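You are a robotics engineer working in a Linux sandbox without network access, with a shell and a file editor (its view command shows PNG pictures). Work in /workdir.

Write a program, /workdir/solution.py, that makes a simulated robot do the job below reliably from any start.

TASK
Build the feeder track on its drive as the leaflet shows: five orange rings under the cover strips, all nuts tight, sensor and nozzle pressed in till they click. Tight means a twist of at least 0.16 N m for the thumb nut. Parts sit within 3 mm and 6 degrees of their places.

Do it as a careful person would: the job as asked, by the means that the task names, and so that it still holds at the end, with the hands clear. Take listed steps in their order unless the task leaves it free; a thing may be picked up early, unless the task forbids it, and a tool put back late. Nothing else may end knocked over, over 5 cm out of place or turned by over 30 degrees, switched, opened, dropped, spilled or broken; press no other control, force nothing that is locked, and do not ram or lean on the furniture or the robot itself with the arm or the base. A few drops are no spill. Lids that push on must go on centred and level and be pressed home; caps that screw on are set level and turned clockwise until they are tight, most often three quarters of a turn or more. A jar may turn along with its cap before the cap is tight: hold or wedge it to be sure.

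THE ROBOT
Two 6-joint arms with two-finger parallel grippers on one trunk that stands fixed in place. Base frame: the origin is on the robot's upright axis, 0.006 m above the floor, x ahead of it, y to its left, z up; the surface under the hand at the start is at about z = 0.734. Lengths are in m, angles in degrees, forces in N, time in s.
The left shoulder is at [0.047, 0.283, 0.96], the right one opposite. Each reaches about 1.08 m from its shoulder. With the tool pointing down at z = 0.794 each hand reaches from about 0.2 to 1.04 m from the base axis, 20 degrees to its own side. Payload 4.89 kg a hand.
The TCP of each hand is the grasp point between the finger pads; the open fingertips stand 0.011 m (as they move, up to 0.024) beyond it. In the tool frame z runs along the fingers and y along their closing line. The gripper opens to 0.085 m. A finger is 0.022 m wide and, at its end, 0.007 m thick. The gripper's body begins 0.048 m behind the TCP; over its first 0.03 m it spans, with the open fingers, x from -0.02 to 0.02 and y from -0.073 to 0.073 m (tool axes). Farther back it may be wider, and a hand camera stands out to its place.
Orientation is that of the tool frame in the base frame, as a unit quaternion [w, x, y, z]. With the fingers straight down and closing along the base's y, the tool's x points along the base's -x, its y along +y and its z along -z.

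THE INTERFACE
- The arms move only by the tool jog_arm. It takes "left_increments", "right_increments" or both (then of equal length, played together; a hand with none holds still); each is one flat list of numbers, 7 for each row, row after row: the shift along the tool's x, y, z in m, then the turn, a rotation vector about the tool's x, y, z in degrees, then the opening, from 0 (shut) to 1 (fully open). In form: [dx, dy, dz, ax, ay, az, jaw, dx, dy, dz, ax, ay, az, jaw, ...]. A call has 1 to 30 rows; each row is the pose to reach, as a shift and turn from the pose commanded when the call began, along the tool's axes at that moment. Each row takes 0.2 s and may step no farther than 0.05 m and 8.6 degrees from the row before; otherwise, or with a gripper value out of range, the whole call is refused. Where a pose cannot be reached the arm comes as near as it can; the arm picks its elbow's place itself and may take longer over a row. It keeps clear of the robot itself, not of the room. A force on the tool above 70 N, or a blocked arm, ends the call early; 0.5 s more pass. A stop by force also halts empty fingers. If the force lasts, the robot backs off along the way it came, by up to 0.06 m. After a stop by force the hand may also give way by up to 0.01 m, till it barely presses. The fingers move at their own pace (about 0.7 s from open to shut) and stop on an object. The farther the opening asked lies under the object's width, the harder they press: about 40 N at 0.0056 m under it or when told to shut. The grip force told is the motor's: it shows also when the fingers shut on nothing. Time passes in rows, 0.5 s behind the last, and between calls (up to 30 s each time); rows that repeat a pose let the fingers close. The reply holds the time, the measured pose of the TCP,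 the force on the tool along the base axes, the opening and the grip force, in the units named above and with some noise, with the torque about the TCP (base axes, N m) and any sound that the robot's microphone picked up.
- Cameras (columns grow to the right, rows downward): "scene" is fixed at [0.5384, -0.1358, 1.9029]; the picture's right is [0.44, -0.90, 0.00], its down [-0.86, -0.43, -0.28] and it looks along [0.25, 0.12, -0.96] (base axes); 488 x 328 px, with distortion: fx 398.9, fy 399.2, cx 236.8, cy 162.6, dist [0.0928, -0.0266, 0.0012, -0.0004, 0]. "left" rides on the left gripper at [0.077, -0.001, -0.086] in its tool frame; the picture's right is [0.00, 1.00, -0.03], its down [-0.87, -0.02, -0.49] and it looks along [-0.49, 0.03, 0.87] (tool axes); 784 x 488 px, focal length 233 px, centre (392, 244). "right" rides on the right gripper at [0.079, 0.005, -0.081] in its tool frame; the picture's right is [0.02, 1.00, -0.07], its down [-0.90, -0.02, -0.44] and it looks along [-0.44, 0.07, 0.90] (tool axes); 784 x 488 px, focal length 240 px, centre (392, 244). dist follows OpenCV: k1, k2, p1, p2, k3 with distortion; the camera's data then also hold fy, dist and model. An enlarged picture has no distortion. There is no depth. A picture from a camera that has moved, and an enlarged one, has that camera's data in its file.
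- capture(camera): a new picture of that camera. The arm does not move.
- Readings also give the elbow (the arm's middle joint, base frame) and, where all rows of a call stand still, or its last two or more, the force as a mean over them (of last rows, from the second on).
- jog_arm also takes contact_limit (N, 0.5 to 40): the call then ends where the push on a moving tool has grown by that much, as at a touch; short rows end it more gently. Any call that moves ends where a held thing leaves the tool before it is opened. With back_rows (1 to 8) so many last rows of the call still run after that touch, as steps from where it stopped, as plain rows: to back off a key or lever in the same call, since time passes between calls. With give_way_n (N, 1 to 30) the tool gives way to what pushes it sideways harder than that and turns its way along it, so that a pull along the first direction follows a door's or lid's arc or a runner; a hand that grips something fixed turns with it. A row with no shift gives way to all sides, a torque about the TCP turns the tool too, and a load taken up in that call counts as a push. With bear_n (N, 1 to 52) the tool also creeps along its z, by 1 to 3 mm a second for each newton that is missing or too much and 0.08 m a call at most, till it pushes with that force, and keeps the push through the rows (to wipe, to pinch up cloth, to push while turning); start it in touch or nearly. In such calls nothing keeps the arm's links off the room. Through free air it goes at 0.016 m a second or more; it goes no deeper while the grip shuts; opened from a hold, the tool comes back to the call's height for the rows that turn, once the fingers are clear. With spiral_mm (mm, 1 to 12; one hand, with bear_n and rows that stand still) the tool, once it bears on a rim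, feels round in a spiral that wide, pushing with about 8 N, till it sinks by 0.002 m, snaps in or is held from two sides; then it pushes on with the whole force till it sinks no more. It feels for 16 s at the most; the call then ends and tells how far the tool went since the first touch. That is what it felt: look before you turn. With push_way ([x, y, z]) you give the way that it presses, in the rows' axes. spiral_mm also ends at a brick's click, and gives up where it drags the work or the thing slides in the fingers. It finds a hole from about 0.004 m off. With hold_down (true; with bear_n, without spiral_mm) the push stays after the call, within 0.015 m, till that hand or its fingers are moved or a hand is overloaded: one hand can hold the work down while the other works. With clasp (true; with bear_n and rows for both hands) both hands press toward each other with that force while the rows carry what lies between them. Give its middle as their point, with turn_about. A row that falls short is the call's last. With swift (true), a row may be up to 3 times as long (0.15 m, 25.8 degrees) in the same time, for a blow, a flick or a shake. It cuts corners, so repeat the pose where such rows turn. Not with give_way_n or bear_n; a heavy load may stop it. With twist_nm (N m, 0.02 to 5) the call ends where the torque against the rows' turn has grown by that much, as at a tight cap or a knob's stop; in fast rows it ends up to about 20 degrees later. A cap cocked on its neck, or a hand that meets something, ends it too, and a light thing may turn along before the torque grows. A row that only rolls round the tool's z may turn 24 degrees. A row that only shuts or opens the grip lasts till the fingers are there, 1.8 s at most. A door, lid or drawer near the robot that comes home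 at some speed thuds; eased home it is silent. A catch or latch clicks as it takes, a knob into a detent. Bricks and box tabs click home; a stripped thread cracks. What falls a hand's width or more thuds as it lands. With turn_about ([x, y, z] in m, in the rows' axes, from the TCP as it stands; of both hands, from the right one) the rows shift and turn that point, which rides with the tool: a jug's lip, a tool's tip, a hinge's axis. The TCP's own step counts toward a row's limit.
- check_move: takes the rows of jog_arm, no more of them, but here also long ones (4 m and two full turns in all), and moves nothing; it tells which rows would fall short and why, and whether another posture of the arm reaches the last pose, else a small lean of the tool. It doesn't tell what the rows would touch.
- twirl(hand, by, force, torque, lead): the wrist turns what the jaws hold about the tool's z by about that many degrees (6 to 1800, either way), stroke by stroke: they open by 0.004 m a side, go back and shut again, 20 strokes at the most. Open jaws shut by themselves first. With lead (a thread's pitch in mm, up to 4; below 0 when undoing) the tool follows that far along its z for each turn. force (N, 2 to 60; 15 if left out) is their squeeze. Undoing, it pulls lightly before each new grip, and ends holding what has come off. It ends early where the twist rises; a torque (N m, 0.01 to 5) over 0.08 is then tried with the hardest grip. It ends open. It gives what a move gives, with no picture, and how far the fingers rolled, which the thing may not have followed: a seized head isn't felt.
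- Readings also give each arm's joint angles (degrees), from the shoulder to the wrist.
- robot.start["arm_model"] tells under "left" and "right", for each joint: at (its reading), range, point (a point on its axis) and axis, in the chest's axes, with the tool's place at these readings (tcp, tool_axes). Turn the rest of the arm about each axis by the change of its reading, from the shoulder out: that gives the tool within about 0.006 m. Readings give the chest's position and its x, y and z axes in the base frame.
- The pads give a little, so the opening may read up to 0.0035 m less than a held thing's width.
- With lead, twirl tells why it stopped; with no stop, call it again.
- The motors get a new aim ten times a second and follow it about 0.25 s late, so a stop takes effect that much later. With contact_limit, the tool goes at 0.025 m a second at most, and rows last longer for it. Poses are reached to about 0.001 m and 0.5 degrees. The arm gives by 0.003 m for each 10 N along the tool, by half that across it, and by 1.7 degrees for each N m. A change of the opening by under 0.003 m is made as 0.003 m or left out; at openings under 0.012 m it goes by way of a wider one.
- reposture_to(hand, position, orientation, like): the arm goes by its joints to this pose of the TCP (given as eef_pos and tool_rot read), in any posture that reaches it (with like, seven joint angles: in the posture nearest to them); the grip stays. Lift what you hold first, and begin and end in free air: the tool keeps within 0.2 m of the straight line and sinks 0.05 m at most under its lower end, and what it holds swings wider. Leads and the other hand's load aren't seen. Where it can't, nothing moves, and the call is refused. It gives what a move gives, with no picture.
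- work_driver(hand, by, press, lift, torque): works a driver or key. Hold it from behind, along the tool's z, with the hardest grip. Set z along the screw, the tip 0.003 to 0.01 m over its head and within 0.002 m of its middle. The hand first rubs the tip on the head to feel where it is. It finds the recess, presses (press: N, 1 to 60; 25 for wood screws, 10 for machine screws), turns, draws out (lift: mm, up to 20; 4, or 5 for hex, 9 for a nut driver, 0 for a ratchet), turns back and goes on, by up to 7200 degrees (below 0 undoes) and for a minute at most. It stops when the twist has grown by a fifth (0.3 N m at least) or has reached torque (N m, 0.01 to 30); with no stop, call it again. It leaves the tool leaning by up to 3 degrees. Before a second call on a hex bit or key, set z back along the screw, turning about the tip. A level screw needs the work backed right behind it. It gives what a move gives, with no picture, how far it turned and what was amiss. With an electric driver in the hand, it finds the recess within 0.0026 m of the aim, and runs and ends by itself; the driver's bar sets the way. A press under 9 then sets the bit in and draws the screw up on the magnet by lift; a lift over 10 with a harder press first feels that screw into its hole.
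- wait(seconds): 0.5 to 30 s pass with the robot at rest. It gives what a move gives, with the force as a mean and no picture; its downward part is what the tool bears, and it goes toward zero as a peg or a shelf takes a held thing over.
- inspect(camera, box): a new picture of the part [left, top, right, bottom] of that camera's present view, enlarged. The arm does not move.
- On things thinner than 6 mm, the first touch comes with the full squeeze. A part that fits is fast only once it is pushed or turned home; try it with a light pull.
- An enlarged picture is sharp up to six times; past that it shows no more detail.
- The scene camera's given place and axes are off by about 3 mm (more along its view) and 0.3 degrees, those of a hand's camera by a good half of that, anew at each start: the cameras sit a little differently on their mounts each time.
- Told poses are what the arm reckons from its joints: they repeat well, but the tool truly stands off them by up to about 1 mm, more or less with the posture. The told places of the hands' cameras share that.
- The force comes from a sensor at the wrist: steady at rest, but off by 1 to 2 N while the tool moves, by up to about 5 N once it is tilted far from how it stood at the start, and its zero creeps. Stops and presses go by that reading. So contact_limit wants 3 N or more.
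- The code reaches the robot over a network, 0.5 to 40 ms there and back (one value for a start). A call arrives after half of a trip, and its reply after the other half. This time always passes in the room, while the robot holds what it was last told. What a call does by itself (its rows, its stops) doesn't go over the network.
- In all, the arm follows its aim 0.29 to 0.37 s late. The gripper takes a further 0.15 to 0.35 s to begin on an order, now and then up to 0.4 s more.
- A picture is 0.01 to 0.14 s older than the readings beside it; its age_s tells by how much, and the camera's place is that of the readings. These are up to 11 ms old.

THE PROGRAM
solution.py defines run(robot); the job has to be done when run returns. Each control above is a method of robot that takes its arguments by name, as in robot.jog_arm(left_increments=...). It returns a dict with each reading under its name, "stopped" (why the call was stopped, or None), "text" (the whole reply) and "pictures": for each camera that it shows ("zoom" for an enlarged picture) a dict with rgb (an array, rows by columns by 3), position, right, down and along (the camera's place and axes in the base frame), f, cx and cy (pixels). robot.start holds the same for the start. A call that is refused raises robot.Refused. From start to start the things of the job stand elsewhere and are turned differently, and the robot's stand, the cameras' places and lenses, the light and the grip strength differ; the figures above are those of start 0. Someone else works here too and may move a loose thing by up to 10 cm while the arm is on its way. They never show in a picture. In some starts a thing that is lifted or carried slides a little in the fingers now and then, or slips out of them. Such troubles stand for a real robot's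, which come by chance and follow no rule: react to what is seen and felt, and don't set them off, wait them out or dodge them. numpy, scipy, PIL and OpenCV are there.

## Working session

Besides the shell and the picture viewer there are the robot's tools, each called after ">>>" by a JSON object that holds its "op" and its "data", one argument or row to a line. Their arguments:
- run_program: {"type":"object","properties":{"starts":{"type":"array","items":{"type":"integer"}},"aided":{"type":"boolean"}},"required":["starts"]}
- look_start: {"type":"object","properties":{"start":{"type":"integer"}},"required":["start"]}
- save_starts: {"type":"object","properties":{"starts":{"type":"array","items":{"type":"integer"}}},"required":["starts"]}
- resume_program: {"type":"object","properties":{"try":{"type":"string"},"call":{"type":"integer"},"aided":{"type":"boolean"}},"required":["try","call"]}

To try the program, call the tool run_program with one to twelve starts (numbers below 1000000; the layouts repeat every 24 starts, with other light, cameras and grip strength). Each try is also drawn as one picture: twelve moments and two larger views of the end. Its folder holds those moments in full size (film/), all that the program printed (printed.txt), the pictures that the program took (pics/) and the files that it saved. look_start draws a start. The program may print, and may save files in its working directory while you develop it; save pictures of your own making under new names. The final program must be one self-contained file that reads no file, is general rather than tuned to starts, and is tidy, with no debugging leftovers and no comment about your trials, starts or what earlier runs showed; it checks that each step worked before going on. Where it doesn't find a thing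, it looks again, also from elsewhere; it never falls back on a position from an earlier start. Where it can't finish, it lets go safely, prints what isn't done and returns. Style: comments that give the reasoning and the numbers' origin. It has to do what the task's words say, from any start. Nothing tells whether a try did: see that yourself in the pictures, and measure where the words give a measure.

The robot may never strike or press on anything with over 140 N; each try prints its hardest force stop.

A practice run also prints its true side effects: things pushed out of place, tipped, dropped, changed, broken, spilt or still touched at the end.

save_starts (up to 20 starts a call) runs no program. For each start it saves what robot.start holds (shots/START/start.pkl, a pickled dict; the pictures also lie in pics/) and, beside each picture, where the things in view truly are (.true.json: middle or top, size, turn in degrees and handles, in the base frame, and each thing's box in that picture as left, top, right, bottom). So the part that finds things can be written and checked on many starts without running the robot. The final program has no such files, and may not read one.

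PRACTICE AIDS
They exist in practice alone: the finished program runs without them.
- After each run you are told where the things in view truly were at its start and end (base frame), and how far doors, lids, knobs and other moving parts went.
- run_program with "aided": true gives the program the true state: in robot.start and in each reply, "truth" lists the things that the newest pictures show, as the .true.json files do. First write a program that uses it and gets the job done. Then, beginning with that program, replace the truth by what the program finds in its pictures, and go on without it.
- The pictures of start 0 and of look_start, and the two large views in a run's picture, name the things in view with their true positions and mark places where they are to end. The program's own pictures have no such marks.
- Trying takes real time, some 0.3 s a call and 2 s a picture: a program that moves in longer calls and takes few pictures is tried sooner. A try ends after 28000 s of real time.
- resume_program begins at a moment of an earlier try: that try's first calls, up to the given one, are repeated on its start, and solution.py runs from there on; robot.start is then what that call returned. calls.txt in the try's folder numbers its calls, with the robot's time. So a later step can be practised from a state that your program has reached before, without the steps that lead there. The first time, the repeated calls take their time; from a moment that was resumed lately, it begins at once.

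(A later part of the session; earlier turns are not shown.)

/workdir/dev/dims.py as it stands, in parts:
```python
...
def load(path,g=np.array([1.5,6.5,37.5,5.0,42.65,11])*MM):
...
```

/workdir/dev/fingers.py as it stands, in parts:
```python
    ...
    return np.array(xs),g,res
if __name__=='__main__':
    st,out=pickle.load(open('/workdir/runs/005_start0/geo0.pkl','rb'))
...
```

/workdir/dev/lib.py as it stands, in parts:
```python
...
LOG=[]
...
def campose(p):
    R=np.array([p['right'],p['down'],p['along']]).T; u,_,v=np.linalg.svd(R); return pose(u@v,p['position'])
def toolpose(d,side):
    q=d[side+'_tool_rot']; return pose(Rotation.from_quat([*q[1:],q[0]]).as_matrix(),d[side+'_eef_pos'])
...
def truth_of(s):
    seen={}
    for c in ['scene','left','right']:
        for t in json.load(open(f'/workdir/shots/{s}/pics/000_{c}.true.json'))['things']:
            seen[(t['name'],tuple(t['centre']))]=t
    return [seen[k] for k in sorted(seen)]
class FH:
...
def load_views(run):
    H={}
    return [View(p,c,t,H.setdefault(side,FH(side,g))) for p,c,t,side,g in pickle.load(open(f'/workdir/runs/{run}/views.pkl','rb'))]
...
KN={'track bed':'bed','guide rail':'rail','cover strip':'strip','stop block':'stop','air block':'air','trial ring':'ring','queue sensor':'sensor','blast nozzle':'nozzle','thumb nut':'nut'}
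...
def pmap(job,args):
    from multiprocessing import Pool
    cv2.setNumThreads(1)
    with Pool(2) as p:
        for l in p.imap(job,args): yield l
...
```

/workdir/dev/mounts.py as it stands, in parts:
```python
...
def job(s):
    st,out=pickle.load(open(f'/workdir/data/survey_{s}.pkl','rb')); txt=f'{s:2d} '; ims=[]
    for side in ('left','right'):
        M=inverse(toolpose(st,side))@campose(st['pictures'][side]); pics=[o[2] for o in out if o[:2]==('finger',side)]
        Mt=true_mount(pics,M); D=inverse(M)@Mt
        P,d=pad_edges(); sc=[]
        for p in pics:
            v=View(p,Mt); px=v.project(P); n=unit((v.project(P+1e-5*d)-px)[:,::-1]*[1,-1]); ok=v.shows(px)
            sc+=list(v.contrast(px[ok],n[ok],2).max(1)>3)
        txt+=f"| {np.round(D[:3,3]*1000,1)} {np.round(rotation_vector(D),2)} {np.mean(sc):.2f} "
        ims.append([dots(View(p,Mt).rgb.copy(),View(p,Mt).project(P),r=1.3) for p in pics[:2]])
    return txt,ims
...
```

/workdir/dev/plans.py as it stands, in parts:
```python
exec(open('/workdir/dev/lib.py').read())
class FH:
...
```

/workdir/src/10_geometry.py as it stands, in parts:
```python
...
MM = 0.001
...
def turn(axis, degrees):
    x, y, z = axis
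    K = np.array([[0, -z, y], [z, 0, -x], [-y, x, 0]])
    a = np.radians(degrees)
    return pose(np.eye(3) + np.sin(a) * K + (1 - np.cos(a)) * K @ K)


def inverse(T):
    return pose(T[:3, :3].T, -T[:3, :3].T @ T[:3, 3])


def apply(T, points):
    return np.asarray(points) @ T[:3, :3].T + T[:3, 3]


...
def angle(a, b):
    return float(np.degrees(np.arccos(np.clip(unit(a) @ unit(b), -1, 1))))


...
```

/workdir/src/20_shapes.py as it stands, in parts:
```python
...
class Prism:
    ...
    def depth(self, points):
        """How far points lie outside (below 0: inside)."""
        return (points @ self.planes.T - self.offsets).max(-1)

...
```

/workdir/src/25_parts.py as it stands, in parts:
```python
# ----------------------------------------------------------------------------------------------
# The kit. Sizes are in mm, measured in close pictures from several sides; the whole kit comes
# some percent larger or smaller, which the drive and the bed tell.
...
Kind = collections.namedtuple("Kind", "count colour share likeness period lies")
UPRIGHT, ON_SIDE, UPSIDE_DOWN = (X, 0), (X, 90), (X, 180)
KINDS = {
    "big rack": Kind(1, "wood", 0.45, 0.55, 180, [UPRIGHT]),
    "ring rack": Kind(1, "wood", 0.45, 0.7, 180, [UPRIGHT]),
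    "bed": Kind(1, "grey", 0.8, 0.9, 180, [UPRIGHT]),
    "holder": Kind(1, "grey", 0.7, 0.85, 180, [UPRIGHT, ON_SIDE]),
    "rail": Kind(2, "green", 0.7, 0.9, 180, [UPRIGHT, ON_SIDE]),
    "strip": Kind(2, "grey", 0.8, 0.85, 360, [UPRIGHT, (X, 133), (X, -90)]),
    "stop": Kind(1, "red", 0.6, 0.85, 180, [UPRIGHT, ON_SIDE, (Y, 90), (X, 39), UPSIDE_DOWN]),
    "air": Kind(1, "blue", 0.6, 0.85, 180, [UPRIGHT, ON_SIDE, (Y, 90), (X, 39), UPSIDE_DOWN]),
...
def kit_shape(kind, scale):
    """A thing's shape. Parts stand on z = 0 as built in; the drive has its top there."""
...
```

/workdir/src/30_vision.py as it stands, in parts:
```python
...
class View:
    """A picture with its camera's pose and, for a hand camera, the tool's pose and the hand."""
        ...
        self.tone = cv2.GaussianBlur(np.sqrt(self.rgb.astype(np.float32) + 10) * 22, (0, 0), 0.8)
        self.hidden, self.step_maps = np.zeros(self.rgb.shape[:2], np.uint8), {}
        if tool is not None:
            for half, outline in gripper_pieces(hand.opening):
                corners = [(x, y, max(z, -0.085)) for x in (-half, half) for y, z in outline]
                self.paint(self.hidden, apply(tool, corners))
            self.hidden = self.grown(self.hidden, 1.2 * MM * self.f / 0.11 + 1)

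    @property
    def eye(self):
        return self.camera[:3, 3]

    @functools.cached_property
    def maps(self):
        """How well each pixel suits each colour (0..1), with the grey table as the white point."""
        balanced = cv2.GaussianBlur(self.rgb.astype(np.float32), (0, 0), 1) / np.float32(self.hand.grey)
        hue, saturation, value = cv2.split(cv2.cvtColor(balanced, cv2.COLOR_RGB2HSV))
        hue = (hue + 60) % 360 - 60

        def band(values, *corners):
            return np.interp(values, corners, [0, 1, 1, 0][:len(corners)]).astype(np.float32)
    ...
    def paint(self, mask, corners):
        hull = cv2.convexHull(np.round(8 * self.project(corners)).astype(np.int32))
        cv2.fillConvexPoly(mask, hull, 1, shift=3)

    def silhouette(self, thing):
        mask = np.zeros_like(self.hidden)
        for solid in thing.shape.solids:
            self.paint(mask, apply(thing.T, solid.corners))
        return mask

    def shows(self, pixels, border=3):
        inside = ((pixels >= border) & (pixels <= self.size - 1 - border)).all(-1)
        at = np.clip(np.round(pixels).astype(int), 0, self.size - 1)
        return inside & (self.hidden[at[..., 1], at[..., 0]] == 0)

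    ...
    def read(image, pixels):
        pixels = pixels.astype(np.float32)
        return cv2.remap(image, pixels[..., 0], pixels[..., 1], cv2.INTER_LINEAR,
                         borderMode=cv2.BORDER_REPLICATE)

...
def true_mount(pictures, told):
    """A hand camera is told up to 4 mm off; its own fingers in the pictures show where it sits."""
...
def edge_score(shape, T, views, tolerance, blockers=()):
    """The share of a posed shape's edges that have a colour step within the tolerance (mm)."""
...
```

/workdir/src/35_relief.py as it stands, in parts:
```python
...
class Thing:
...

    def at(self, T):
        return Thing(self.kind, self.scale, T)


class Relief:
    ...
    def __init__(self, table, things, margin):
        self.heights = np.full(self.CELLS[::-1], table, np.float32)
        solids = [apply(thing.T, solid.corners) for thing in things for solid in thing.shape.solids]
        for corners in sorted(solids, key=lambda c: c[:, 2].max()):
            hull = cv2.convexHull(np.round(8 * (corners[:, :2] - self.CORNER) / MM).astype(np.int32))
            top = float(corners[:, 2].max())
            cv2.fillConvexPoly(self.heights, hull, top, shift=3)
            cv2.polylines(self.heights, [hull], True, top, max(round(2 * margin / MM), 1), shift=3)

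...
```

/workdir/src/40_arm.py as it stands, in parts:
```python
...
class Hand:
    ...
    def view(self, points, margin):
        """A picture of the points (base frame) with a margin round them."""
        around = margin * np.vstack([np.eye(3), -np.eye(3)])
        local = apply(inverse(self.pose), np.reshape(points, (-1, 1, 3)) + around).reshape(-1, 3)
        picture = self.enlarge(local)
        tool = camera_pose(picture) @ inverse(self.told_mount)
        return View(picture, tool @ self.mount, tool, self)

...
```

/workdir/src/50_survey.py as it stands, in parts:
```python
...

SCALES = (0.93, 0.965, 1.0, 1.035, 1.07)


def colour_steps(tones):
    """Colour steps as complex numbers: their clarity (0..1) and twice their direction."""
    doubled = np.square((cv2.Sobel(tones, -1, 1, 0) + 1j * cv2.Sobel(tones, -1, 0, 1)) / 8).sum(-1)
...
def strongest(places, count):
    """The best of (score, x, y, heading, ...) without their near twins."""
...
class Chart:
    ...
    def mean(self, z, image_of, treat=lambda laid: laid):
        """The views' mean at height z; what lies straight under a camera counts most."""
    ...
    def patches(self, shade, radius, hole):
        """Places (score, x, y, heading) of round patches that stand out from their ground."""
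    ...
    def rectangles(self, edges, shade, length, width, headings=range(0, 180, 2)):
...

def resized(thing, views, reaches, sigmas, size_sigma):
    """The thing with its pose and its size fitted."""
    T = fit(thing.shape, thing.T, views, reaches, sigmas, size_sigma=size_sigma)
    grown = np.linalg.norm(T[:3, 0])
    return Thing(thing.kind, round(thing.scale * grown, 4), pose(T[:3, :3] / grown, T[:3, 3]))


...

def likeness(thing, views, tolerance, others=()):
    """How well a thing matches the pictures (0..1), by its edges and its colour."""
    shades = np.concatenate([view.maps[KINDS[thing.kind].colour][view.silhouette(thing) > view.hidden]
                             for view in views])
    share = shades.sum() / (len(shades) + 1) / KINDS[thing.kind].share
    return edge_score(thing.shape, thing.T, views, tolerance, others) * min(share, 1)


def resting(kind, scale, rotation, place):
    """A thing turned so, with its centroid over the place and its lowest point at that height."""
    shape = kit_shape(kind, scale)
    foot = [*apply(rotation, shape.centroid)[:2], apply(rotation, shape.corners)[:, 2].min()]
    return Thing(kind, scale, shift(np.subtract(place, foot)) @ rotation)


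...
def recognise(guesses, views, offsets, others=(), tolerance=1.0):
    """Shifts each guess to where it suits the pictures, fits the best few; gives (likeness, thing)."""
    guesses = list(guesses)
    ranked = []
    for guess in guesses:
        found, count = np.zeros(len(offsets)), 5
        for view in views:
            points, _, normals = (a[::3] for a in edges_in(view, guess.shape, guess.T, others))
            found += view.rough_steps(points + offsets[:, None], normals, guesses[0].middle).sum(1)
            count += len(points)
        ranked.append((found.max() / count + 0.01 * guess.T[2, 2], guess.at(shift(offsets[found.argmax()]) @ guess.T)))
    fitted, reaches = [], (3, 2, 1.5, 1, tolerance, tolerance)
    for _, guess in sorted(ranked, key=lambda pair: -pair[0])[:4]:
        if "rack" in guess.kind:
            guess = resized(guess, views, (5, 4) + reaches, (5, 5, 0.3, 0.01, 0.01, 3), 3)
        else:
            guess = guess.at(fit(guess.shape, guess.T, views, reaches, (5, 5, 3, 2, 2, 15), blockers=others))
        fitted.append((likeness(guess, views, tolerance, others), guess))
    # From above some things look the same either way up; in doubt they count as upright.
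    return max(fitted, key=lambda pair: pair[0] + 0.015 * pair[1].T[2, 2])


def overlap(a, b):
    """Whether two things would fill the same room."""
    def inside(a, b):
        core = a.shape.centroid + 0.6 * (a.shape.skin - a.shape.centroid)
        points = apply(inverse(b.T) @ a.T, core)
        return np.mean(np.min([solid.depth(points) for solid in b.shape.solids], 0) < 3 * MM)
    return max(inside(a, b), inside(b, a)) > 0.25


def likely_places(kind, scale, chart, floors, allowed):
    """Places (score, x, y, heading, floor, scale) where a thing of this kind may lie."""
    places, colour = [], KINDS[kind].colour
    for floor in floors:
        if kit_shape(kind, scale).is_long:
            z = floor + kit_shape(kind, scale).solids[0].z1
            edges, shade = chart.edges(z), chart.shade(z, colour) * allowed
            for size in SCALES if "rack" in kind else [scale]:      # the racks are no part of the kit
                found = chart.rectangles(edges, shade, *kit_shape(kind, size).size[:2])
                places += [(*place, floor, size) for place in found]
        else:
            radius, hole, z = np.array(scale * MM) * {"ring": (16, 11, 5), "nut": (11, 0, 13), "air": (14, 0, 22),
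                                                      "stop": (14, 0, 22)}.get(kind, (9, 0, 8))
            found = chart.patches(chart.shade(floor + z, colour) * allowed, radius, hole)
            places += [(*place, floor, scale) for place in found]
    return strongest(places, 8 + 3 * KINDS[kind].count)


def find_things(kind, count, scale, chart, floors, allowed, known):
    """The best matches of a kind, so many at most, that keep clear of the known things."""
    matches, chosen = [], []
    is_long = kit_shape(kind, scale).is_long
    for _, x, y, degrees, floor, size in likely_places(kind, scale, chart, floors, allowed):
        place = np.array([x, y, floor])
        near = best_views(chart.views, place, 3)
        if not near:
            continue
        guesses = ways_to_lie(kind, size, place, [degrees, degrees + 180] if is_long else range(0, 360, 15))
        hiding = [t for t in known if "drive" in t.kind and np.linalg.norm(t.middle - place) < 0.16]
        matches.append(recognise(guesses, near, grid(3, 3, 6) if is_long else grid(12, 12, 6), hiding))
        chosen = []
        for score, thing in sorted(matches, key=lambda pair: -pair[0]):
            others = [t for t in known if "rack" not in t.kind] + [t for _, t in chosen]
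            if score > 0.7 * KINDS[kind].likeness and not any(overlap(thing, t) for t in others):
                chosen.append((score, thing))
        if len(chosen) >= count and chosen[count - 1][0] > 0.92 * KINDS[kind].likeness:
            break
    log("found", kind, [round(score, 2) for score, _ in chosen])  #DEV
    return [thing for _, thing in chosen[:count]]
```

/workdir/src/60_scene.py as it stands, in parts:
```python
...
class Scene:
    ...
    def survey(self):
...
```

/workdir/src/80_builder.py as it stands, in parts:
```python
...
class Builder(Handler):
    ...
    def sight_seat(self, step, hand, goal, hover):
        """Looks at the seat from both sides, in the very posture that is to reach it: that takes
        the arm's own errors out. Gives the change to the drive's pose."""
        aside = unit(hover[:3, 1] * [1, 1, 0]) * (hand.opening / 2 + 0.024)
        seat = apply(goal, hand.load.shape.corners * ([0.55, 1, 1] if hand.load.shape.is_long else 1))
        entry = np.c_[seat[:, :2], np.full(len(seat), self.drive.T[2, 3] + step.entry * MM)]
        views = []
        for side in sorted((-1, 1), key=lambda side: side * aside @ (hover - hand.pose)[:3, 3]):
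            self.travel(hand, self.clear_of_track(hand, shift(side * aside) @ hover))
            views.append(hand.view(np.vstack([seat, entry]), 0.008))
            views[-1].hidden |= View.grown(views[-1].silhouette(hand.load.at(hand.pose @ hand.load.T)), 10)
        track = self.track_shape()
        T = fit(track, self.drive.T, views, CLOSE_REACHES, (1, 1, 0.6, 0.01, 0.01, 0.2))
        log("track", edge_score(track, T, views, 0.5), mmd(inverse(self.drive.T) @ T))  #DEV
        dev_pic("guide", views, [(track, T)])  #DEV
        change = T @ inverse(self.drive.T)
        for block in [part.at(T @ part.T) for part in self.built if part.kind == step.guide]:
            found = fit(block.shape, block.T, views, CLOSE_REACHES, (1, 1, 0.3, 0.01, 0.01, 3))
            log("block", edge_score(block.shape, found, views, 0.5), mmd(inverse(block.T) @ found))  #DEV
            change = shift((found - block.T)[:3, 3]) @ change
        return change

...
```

View /tmp/a.png

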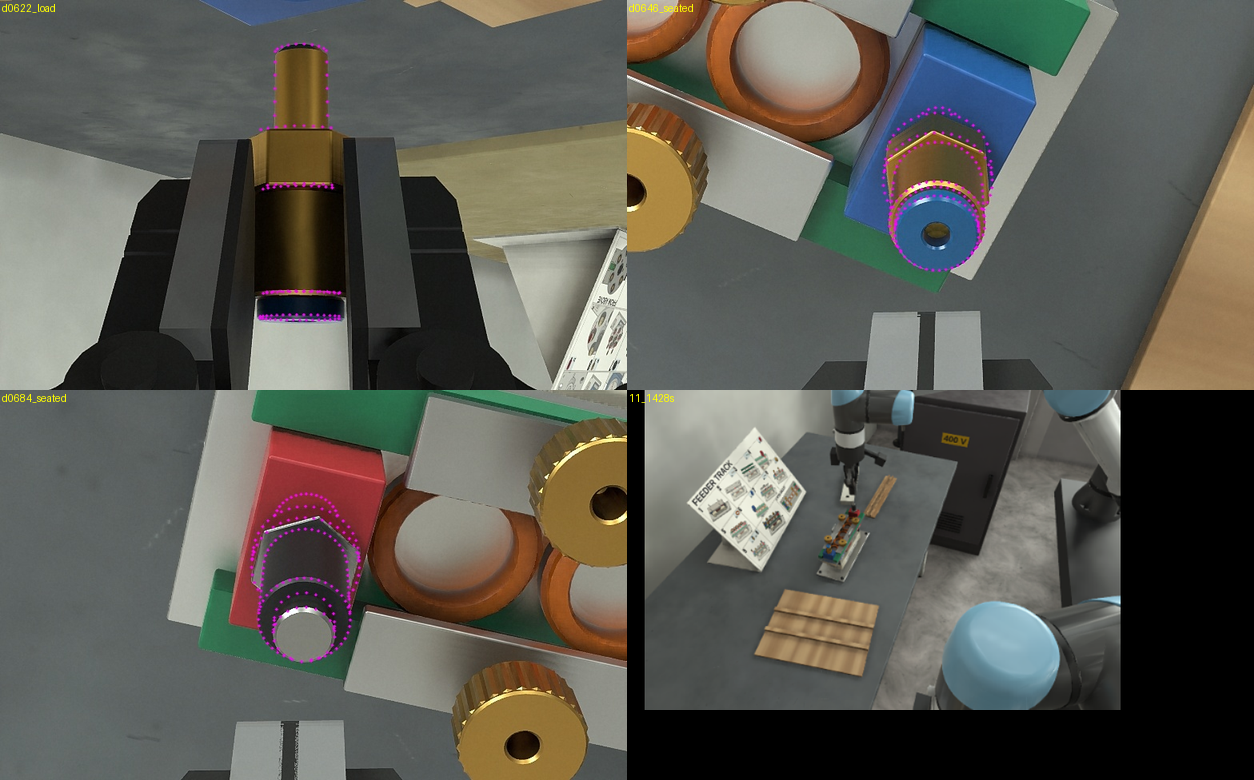

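```bash
cd /workdir && python3 - <<'E'
s=open('src/25_parts.py').read()
a=s.index('KINDS = {'); b=s.index('    "stop": Kind')
s=s[:a]+'''KINDS = {
    "bed": Kind(1, "grey", 0.8, 0.9, 180, [UPRIGHT]),
    "rail": Kind(2, "green", 0.7, 0.9, 180, [UPRIGHT, ON_SIDE]),
    "holder": Kind(1, "grey", 0.7, 0.85, 180, [UPRIGHT, ON_SIDE]),
    "strip": Kind(2, "grey", 0.8, 0.85, 360, [UPRIGHT, (X, 133), (X, -90)]),
    "big rack": Kind(1, "wood", 0.45, 0.6, 180, [UPRIGHT]),
    "ring rack": Kind(1, "wood", 0.45, 0.7, 180, [UPRIGHT]),
'''+s[b:]
open('src/25_parts.py','w').write(s)

s=open('src/50_survey.py').read()
s=s.replace('''def resized(thing, views, reaches, sigmas, size_sigma):''','''def resized(thing, views, reaches, sigmas, size_sigma, others=()):''')
s=s.replace("reaches, sigmas, size_sigma=size_sigma)","reaches, sigmas, blockers=others, size_sigma=size_sigma)")
s=s.replace("(5, 5, 0.3, 0.01, 0.01, 3), 3)","(5, 5, 0.3, 0.01, 0.01, 3), 3, others)")
a=s.index('def likeness'); b=s.index('def resting')
s=s[:a]+'''def likeness(thing, views, tolerance, others=()):
    """How well a thing matches the pictures (0..1), by its edges and its colour."""
    def share(colour, points):
        shades = [view.maps[colour][view.silhouette(points) > view.hidden] for view in views]
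        return sum(map(np.sum, shades)) / (sum(map(len, shades)) + 1)

    kind, outlines = KINDS[thing.kind], thing.outlines
    coloured = min(share(kind.colour, outlines) / kind.share, 1)
    if thing.kind == "nozzle":      # its blue cap tells it from a nut, and its top from its foot
        coloured = min(share("brass", outlines[:3]) / kind.share, 0.5 + 5 * share("blue", outlines[3:]), 1)
    return edge_score(thing.shape, thing.T, views, tolerance, others) * coloured


'''+s[b:]
a=s.index('def overlap'); b=s.index('def find_things')
s=s[:a]+'''def overlap(a, b):
    """Whether two things would fill the same room."""
    def inside(a, b):
        core = a.shape.centroid + 0.6 * (a.shape.skin - a.shape.centroid)
        points = apply(inverse(b.T) @ a.T, core)
        slack = 3 * MM if a.shape.is_long == b.shape.is_long and a.kind != "ring" else 0
        return np.mean(np.min([solid.depth(points) for solid in b.shape.solids], 0) < slack)
    return max(inside(a, b), inside(b, a)) > 0.25


def likely_places(kind, scale, chart, floors, allowed):
    """Places (score, x, y, heading, floor, scale) where a thing of this kind may lie."""
    colour, count = KINDS[kind].colour, KINDS[kind].count
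    if not kit_shape(kind, scale).is_long:
        radius, hole, z = np.multiply(PATCHES.get(kind, (9, 0, 8)), scale * MM)
        return strongest([(*place, floor, scale) for floor in floors for place in
                          chart.patches(chart.shade(floor + z, colour) * allowed, radius, hole)], 8 + 3 * count)
    places = []
    for lie in KINDS[kind].lies:
        found = []
        for floor in floors:
            slab = resting(kind, scale, turn(*lie), (0, 0, floor)).outlines[0]
            edges, shade = chart.edges(slab[:, 2].max()), chart.shade(slab[:, 2].max(), colour) * allowed
            for size in RACK_SCALES if "rack" in kind else [scale]:
                length, width, _ = np.ptp(slab, axis=0) * size / scale
                found += [(*place, floor, size) for place in chart.rectangles(edges, shade, length, width)]
        places += strongest(found, (6 if lie is UPRIGHT else 1) + 2 * count)
    return places


'''+s[b:]
s=s.replace('''SCALES = (0.93, 0.965, 1.0, 1.035, 1.07)
''','''SCALES = (0.93, 0.965, 1.0, 1.035, 1.07)
RACK_SCALES = (0.86, 0.895, *SCALES, 1.105, 1.14)      # the racks vary by themselves as well
# Small parts from above, in mm: their radius, that of their hole, and the height of what shows.
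PATCHES = {"ring": (16, 11, 5), "nut": (11, 0, 13), "air": (14, 0, 22), "stop": (14, 0, 22)}
''')
s=s.replace('''        hiding = [t for t in known if "drive" in t.kind and np.linalg.norm(t.middle - place) < 0.16]
''','''        hiding = [t for t in known if ("drive" in t.kind or "rack" in kind)
                  and np.linalg.norm(t.middle - place) < 0.18]
''')
s=s.replace('''            others = [t for t in known if "rack" not in t.kind] + [t for _, t in chosen]
''','''            others = [t for t in known if "rack" not in t.kind + kind] + [t for _, t in chosen]
''')
open('src/50_survey.py','w').write(s)

s=open('src/30_vision.py').read()
s=s.replace('''    def silhouette(self, thing):
        mask = np.zeros_like(self.hidden)
        for solid in thing.shape.solids:
            self.paint(mask, apply(thing.T, solid.corners))
''','''    def silhouette(self, outlines):
        mask = np.zeros_like(self.hidden)
        for corners in outlines:
            self.paint(mask, corners)
''')
open('src/30_vision.py','w').write(s)
s=open('src/35_relief.py').read()
s=s.replace('''    def at(self, T):''','''    @property
    def outlines(self):
        return [apply(self.T, solid.corners) for solid in self.shape.solids]

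    def at(self, T):''')
s=s.replace("solids = [apply(thing.T, solid.corners) for thing in things for solid in thing.shape.solids]","solids = [corners for thing in things for corners in thing.outlines]")
open('src/35_relief.py','w').write(s)
s=open('src/80_builder.py').read()
s=s.replace("silhouette(hand.load.at(hand.pose @ hand.load.T))","silhouette(hand.load.at(hand.pose @ hand.load.T).outlines)")
open('src/80_builder.py','w').write(s)
E
cat > dev/det.py <<'E'
exec(open('/workdir/dev/lib.py').read())
def old_views(s):
    st,out=pickle.load(open(f'/workdir/data/survey_{s}.pkl','rb')); V=[]
    for side in ('left','right'):
        M=inverse(toolpose(st,side))@campose(st['pictures'][side]); h=FH(side)
        Mt=true_mount([o[2] for o in out if o[:2]==('finger',side)],M)
        for n,sd,p in out:
            if sd==side and n=='survey':
                tool=campose(p)@inverse(M); V.append(View(p,tool@Mt,tool,h))
                if h.grey is None: h.grey=np.median(V[-1].rgb[::4,::4],axis=(0,1))
    return V
class Off(Scene):
    def __init__(s,views): s.views=views; s.hands=list({v.hand for v in views}); s.table=.75; s.loose=[]; s.built=[]; s.drive=s.leaflet=None; s.phantoms=[]; s.failures=[]
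    def park(s,h): pass
    def overview(s,p,*a): v,s.views=s.views,[]; return v
def job(a):
    LOG.clear(); t0=time.time(); os.makedirs(f'/tmp/det/{a}',exist_ok=True); os.chdir(f'/tmp/det/{a}')
    s=int(a.split('start')[-1]); sc=Off(load_views(a) if 'start' in a else old_views(s)); sc.survey()
    pickle.dump(dict(n=0,cluttered=np.packbits(sc.cluttered[1]),table=sc.table,edge=sc.table_edge,drive=('drive',sc.scale,sc.drive.T),leaflet=sc.leaflet.T,loose=[(t.kind,t.scale,t.T) for t in sc.loose],built=[],hands=pickle.load(open('/workdir/runs/010_start1/state_00.pkl','rb'))['hands']),open(f'/workdir/data/state_{a}.pkl','wb'))
    bad=[]
    if os.path.exists(f'/workdir/shots/{s}'):
      for t in truth_of(s):
        if t['name'] in KN:
            d=min([(np.linalg.norm(x.middle-t['centre']),angle(x.T[:3,2],Z)) for x in sc.loose if x.kind==KN[t['name']]],default=(9,0))
            if d[0]>0.005 or abs(d[1]-t['tilt'])>15: bad.append(f"{KN[t['name']]}:{d[0]*1000:.0f}mm/{d[1]:.0f}")
    return f'{a} {time.time()-t0:.0f}s '+' '.join(l[6:].replace(' ','').replace('0.','.') for l in LOG if l.startswith('found'))+' BAD '+str(bad)
if __name__=='__main__':
    for l in pmap(job,sys.argv[1:]): print(l,flush=True)
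E
timeout 575 python3 dev/det.py $(seq 24 35)
```

```text
24 49s bed[.94] rail[.93,.92] holder[.9] strip[.86,.86] bigrack[.84] ringrack[.7] stop[.91] air[.93] ring[.94,.94,.93,.92,.92] nut[.94,.94,.94,.94] nozzle[.69] sensor[.73] BAD []
25 52s bed[.97] rail[.93,.93] holder[.92] strip[.9,.88] bigrack[.82] ringrack[.7] stop[.94] air[.92] ring[.95,.95,.93,.92,.92] nut[.94,.94,.92,.9] nozzle[.71] sensor[.77] BAD []
26 57s bed[.91] rail[.95,.9] holder[.9] strip[.89,.81] bigrack[.65] ringrack[.73] stop[.93] air[.93] ring[.96,.96,.96,.95,.95] nut[.94,.94,.93,.91] nozzle[.73] sensor[.54] BAD []
27 59s bed[.98] rail[.96,.96] holder[.93] strip[.91,.89] bigrack[.75] ringrack[.65] stop[.9] air[.93] ring[.96,.96,.95,.95,.94] nut[.94,.94,.94,.91] nozzle[.65] sensor[] BAD ['sensor:9000mm/0', 'stop:6mm/1']
28 52s bed[.97] rail[.94,.92] holder[.95] strip[.9,.85] bigrack[.67] ringrack[.75] stop[.94] air[.89] ring[.94,.94,.93,.93,.93] nut[.94,.94,.93,.91] nozzle[.81] sensor[.81] BAD []
29 52s bed[.96] rail[.95,.94] holder[.93] strip[.92,.91] bigrack[.9] ringrack[.7] stop[.95] air[.93] ring[.95,.95,.95,.95,.94] nut[.94,.94,.94,.93] nozzle[.79] sensor[.75] BAD []
30 50s bed[.97] rail[.94,.93] holder[.94] strip[.91,.85] bigrack[.8] ringrack[.7] stop[.9] air[.83] ring[.96,.95,.95,.95,.94] nut[.95,.94,.94,.85] nozzle[.72] sensor[.76] BAD []
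31 50s bed[.97] rail[.94,.93] holder[.92] strip[.93,.8] bigrack[.91] ringrack[.73] stop[.92] air[.92] ring[.94,.94,.94,.94,.93] nut[.94,.94,.92,.92] nozzle[.71] sensor[.78] BAD []
32 51s bed[.95] rail[.9,.9] holder[.91] strip[.84] bigrack[.79] ringrack[.75] stop[.87] air[.85] ring[.95,.95,.94,.94,.93] nut[.94,.94,.94,.93] nozzle[.75] sensor[.71] BAD ['strip:245mm/134']
33 53s bed[.94] rail[.92,.9] holder[.9] strip[.91,.87] bigrack[.76] ringrack[.68] stop[.92] air[.91] ring[.95,.95,.95,.94,.94] nut[.94,.94,.93,.93] nozzle[.72] sensor[.53] BAD ['sensor:359mm/92']
34 48s bed[.97] rail[.92,.88] holder[.91] strip[.92,.87] bigrack[.69] ringrack[.7] stop[.94] air[.91] ring[.96,.95,.95,.95,.94] nut[.94,.94,.94,.93] nozzle[.75] sensor[.76] BAD []
35 51s bed[.96] rail[.95,.94] holder[.89] strip[.92,.9] bigrack[.75] ringrack[.73] stop[.94] air[.89] ring[.94,.94,.93,.93,.91] nut[.94,.94,.92,.91] nozzle[.7] sensor[.73] BAD []
```

```bash
cd /workdir && ls -la . src dev && wc -l src/* && cat build.sh dev/mk.sh dev/t_run.py dev/t_res.py dev/guard.py
```

```text
.:
total 216
drwxr-xr-x  9 agent agent   4096 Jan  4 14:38 .
drwxr-xr-x 22 root  root    4096 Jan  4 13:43 ..
-rwxr-xr-x  1 agent agent    331 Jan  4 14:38 build.sh
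drwxr-xr-x  2 agent agent   4096 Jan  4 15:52 data
drwxr-xr-x  2 agent agent   4096 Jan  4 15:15 dev
drwxr-xr-x  2 agent agent   4096 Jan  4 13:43 pics
drwxr-xr-x 43 agent agent   4096 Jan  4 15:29 runs
drwxr-xr-x 34 agent agent   4096 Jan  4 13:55 shots
-rw-r--r--  1 agent agent 178935 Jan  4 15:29 solution.py
drwxr-xr-x  2 agent agent   4096 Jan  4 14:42 src
drwxr-xr-x  3 agent agent   4096 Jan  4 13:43 start0

dev:
total 88
drwxr-xr-x 2 agent agent 4096 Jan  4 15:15 .
drwxr-xr-x 9 agent agent 4096 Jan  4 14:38 ..
-rw-r--r-- 1 agent agent 1906 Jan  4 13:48 base0.py
-rw-r--r-- 1 agent agent 1968 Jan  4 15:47 det.py
-rw-r--r-- 1 agent agent 5029 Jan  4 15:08 devhooks.py
-rw-r--r-- 1 agent agent 4339 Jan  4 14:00 dims.py
-rw-r--r-- 1 agent agent 3167 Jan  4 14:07 fingers.py
-rw-r--r-- 1 agent agent  141 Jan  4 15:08 guard.py
-rw-r--r-- 1 agent agent 1168 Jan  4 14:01 hand0.py
-rw-r--r-- 1 agent agent 2986 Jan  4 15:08 lib.py
-rwxr-xr-x 1 agent agent  214 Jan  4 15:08 mk.sh
-rw-r--r-- 1 agent agent  638 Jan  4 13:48 mont.py
-rw-r--r-- 1 agent agent  975 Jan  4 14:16 mounts.py
-rw-r--r-- 1 agent agent 1161 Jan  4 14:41 plans.py
-rw-r--r-- 1 agent agent  952 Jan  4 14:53 t_dead.py
-rw-r--r-- 1 agent agent 1568 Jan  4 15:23 t_nut.py
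-rw-r--r-- 1 agent agent  914 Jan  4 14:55 t_peck.py
-rw-r--r-- 1 agent agent  226 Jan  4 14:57 t_res.py
-rw-r--r-- 1 agent agent  168 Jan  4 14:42 t_run.py
-rw-r--r-- 1 agent agent  255 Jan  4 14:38 t_survey.py

src:
total 120
drwxr-xr-x 2 agent agent  4096 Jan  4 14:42 .
drwxr-xr-x 9 agent agent  4096 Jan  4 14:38 ..
-rw-r--r-- 1 agent agent  2329 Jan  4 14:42 10_geometry.py
-rw-r--r-- 1 agent agent  5632 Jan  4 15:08 20_shapes.py
-rw-r--r-- 1 agent agent  5288 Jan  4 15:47 25_parts.py
-rw-r--r-- 1 agent agent 14322 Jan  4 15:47 30_vision.py
-rw-r--r-- 1 agent agent  1793 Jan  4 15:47 35_relief.py
-rw-r--r-- 1 agent agent 12461 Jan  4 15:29 40_arm.py
-rw-r--r-- 1 agent agent 13970 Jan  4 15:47 50_survey.py
-rw-r--r-- 1 agent agent 11086 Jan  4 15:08 60_scene.py
-rw-r--r-- 1 agent agent  9391 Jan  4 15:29 70_grips.py
-rw-r--r-- 1 agent agent 15800 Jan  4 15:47 80_builder.py
   98 src/10_geometry.py
  113 src/20_shapes.py
   94 src/25_parts.py
  287 src/30_vision.py
   47 src/35_relief.py
  249 src/40_arm.py
  261 src/50_survey.py
  191 src/60_scene.py
  169 src/70_grips.py
  273 src/80_builder.py
 1782 total
#!/bin/bash
# ./build.sh [extra dev file] : development build;  ./build.sh final : tidy build
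cd /workdir
if [ "$1" = final ]; then cat src/*.py | grep -v '#DEV' > solution.py; else cat src/*.py dev/devhooks.py "$@" > solution.py; fi
python3 -c "exec(compile(open('solution.py').read(),'solution.py','exec'))" && wc -l solution.py
#!/bin/bash
# dev/mk.sh state.pkl file.py call : development build with an embedded state
cd /workdir
echo "BLOB = '$(base64 -w0 $1)'; DEV['calls'] = ${3:-0}" > /tmp/blob.py
./build.sh /tmp/blob.py $2 dev/guard.py

def run(robot):
    job = Builder(Spy(robot)); job.survey(); job.measure_drive()
    for n, step in enumerate(STEPS):
        dev_save(job, n)
        job.build(step)

def dev_finish(job, hand, step, give):
    raise Trouble("stop here")
def run(robot):
    job, n = dev_restore(Spy(robot), BLOB)
    for n, step in list(enumerate(STEPS))[n:]:
        dev_save(job, n)
        job.build(step)

_run = run
def run(robot):
    try: _run(robot)
    except Exception:
        import traceback; log(traceback.format_exc()); print("CRASH")
```

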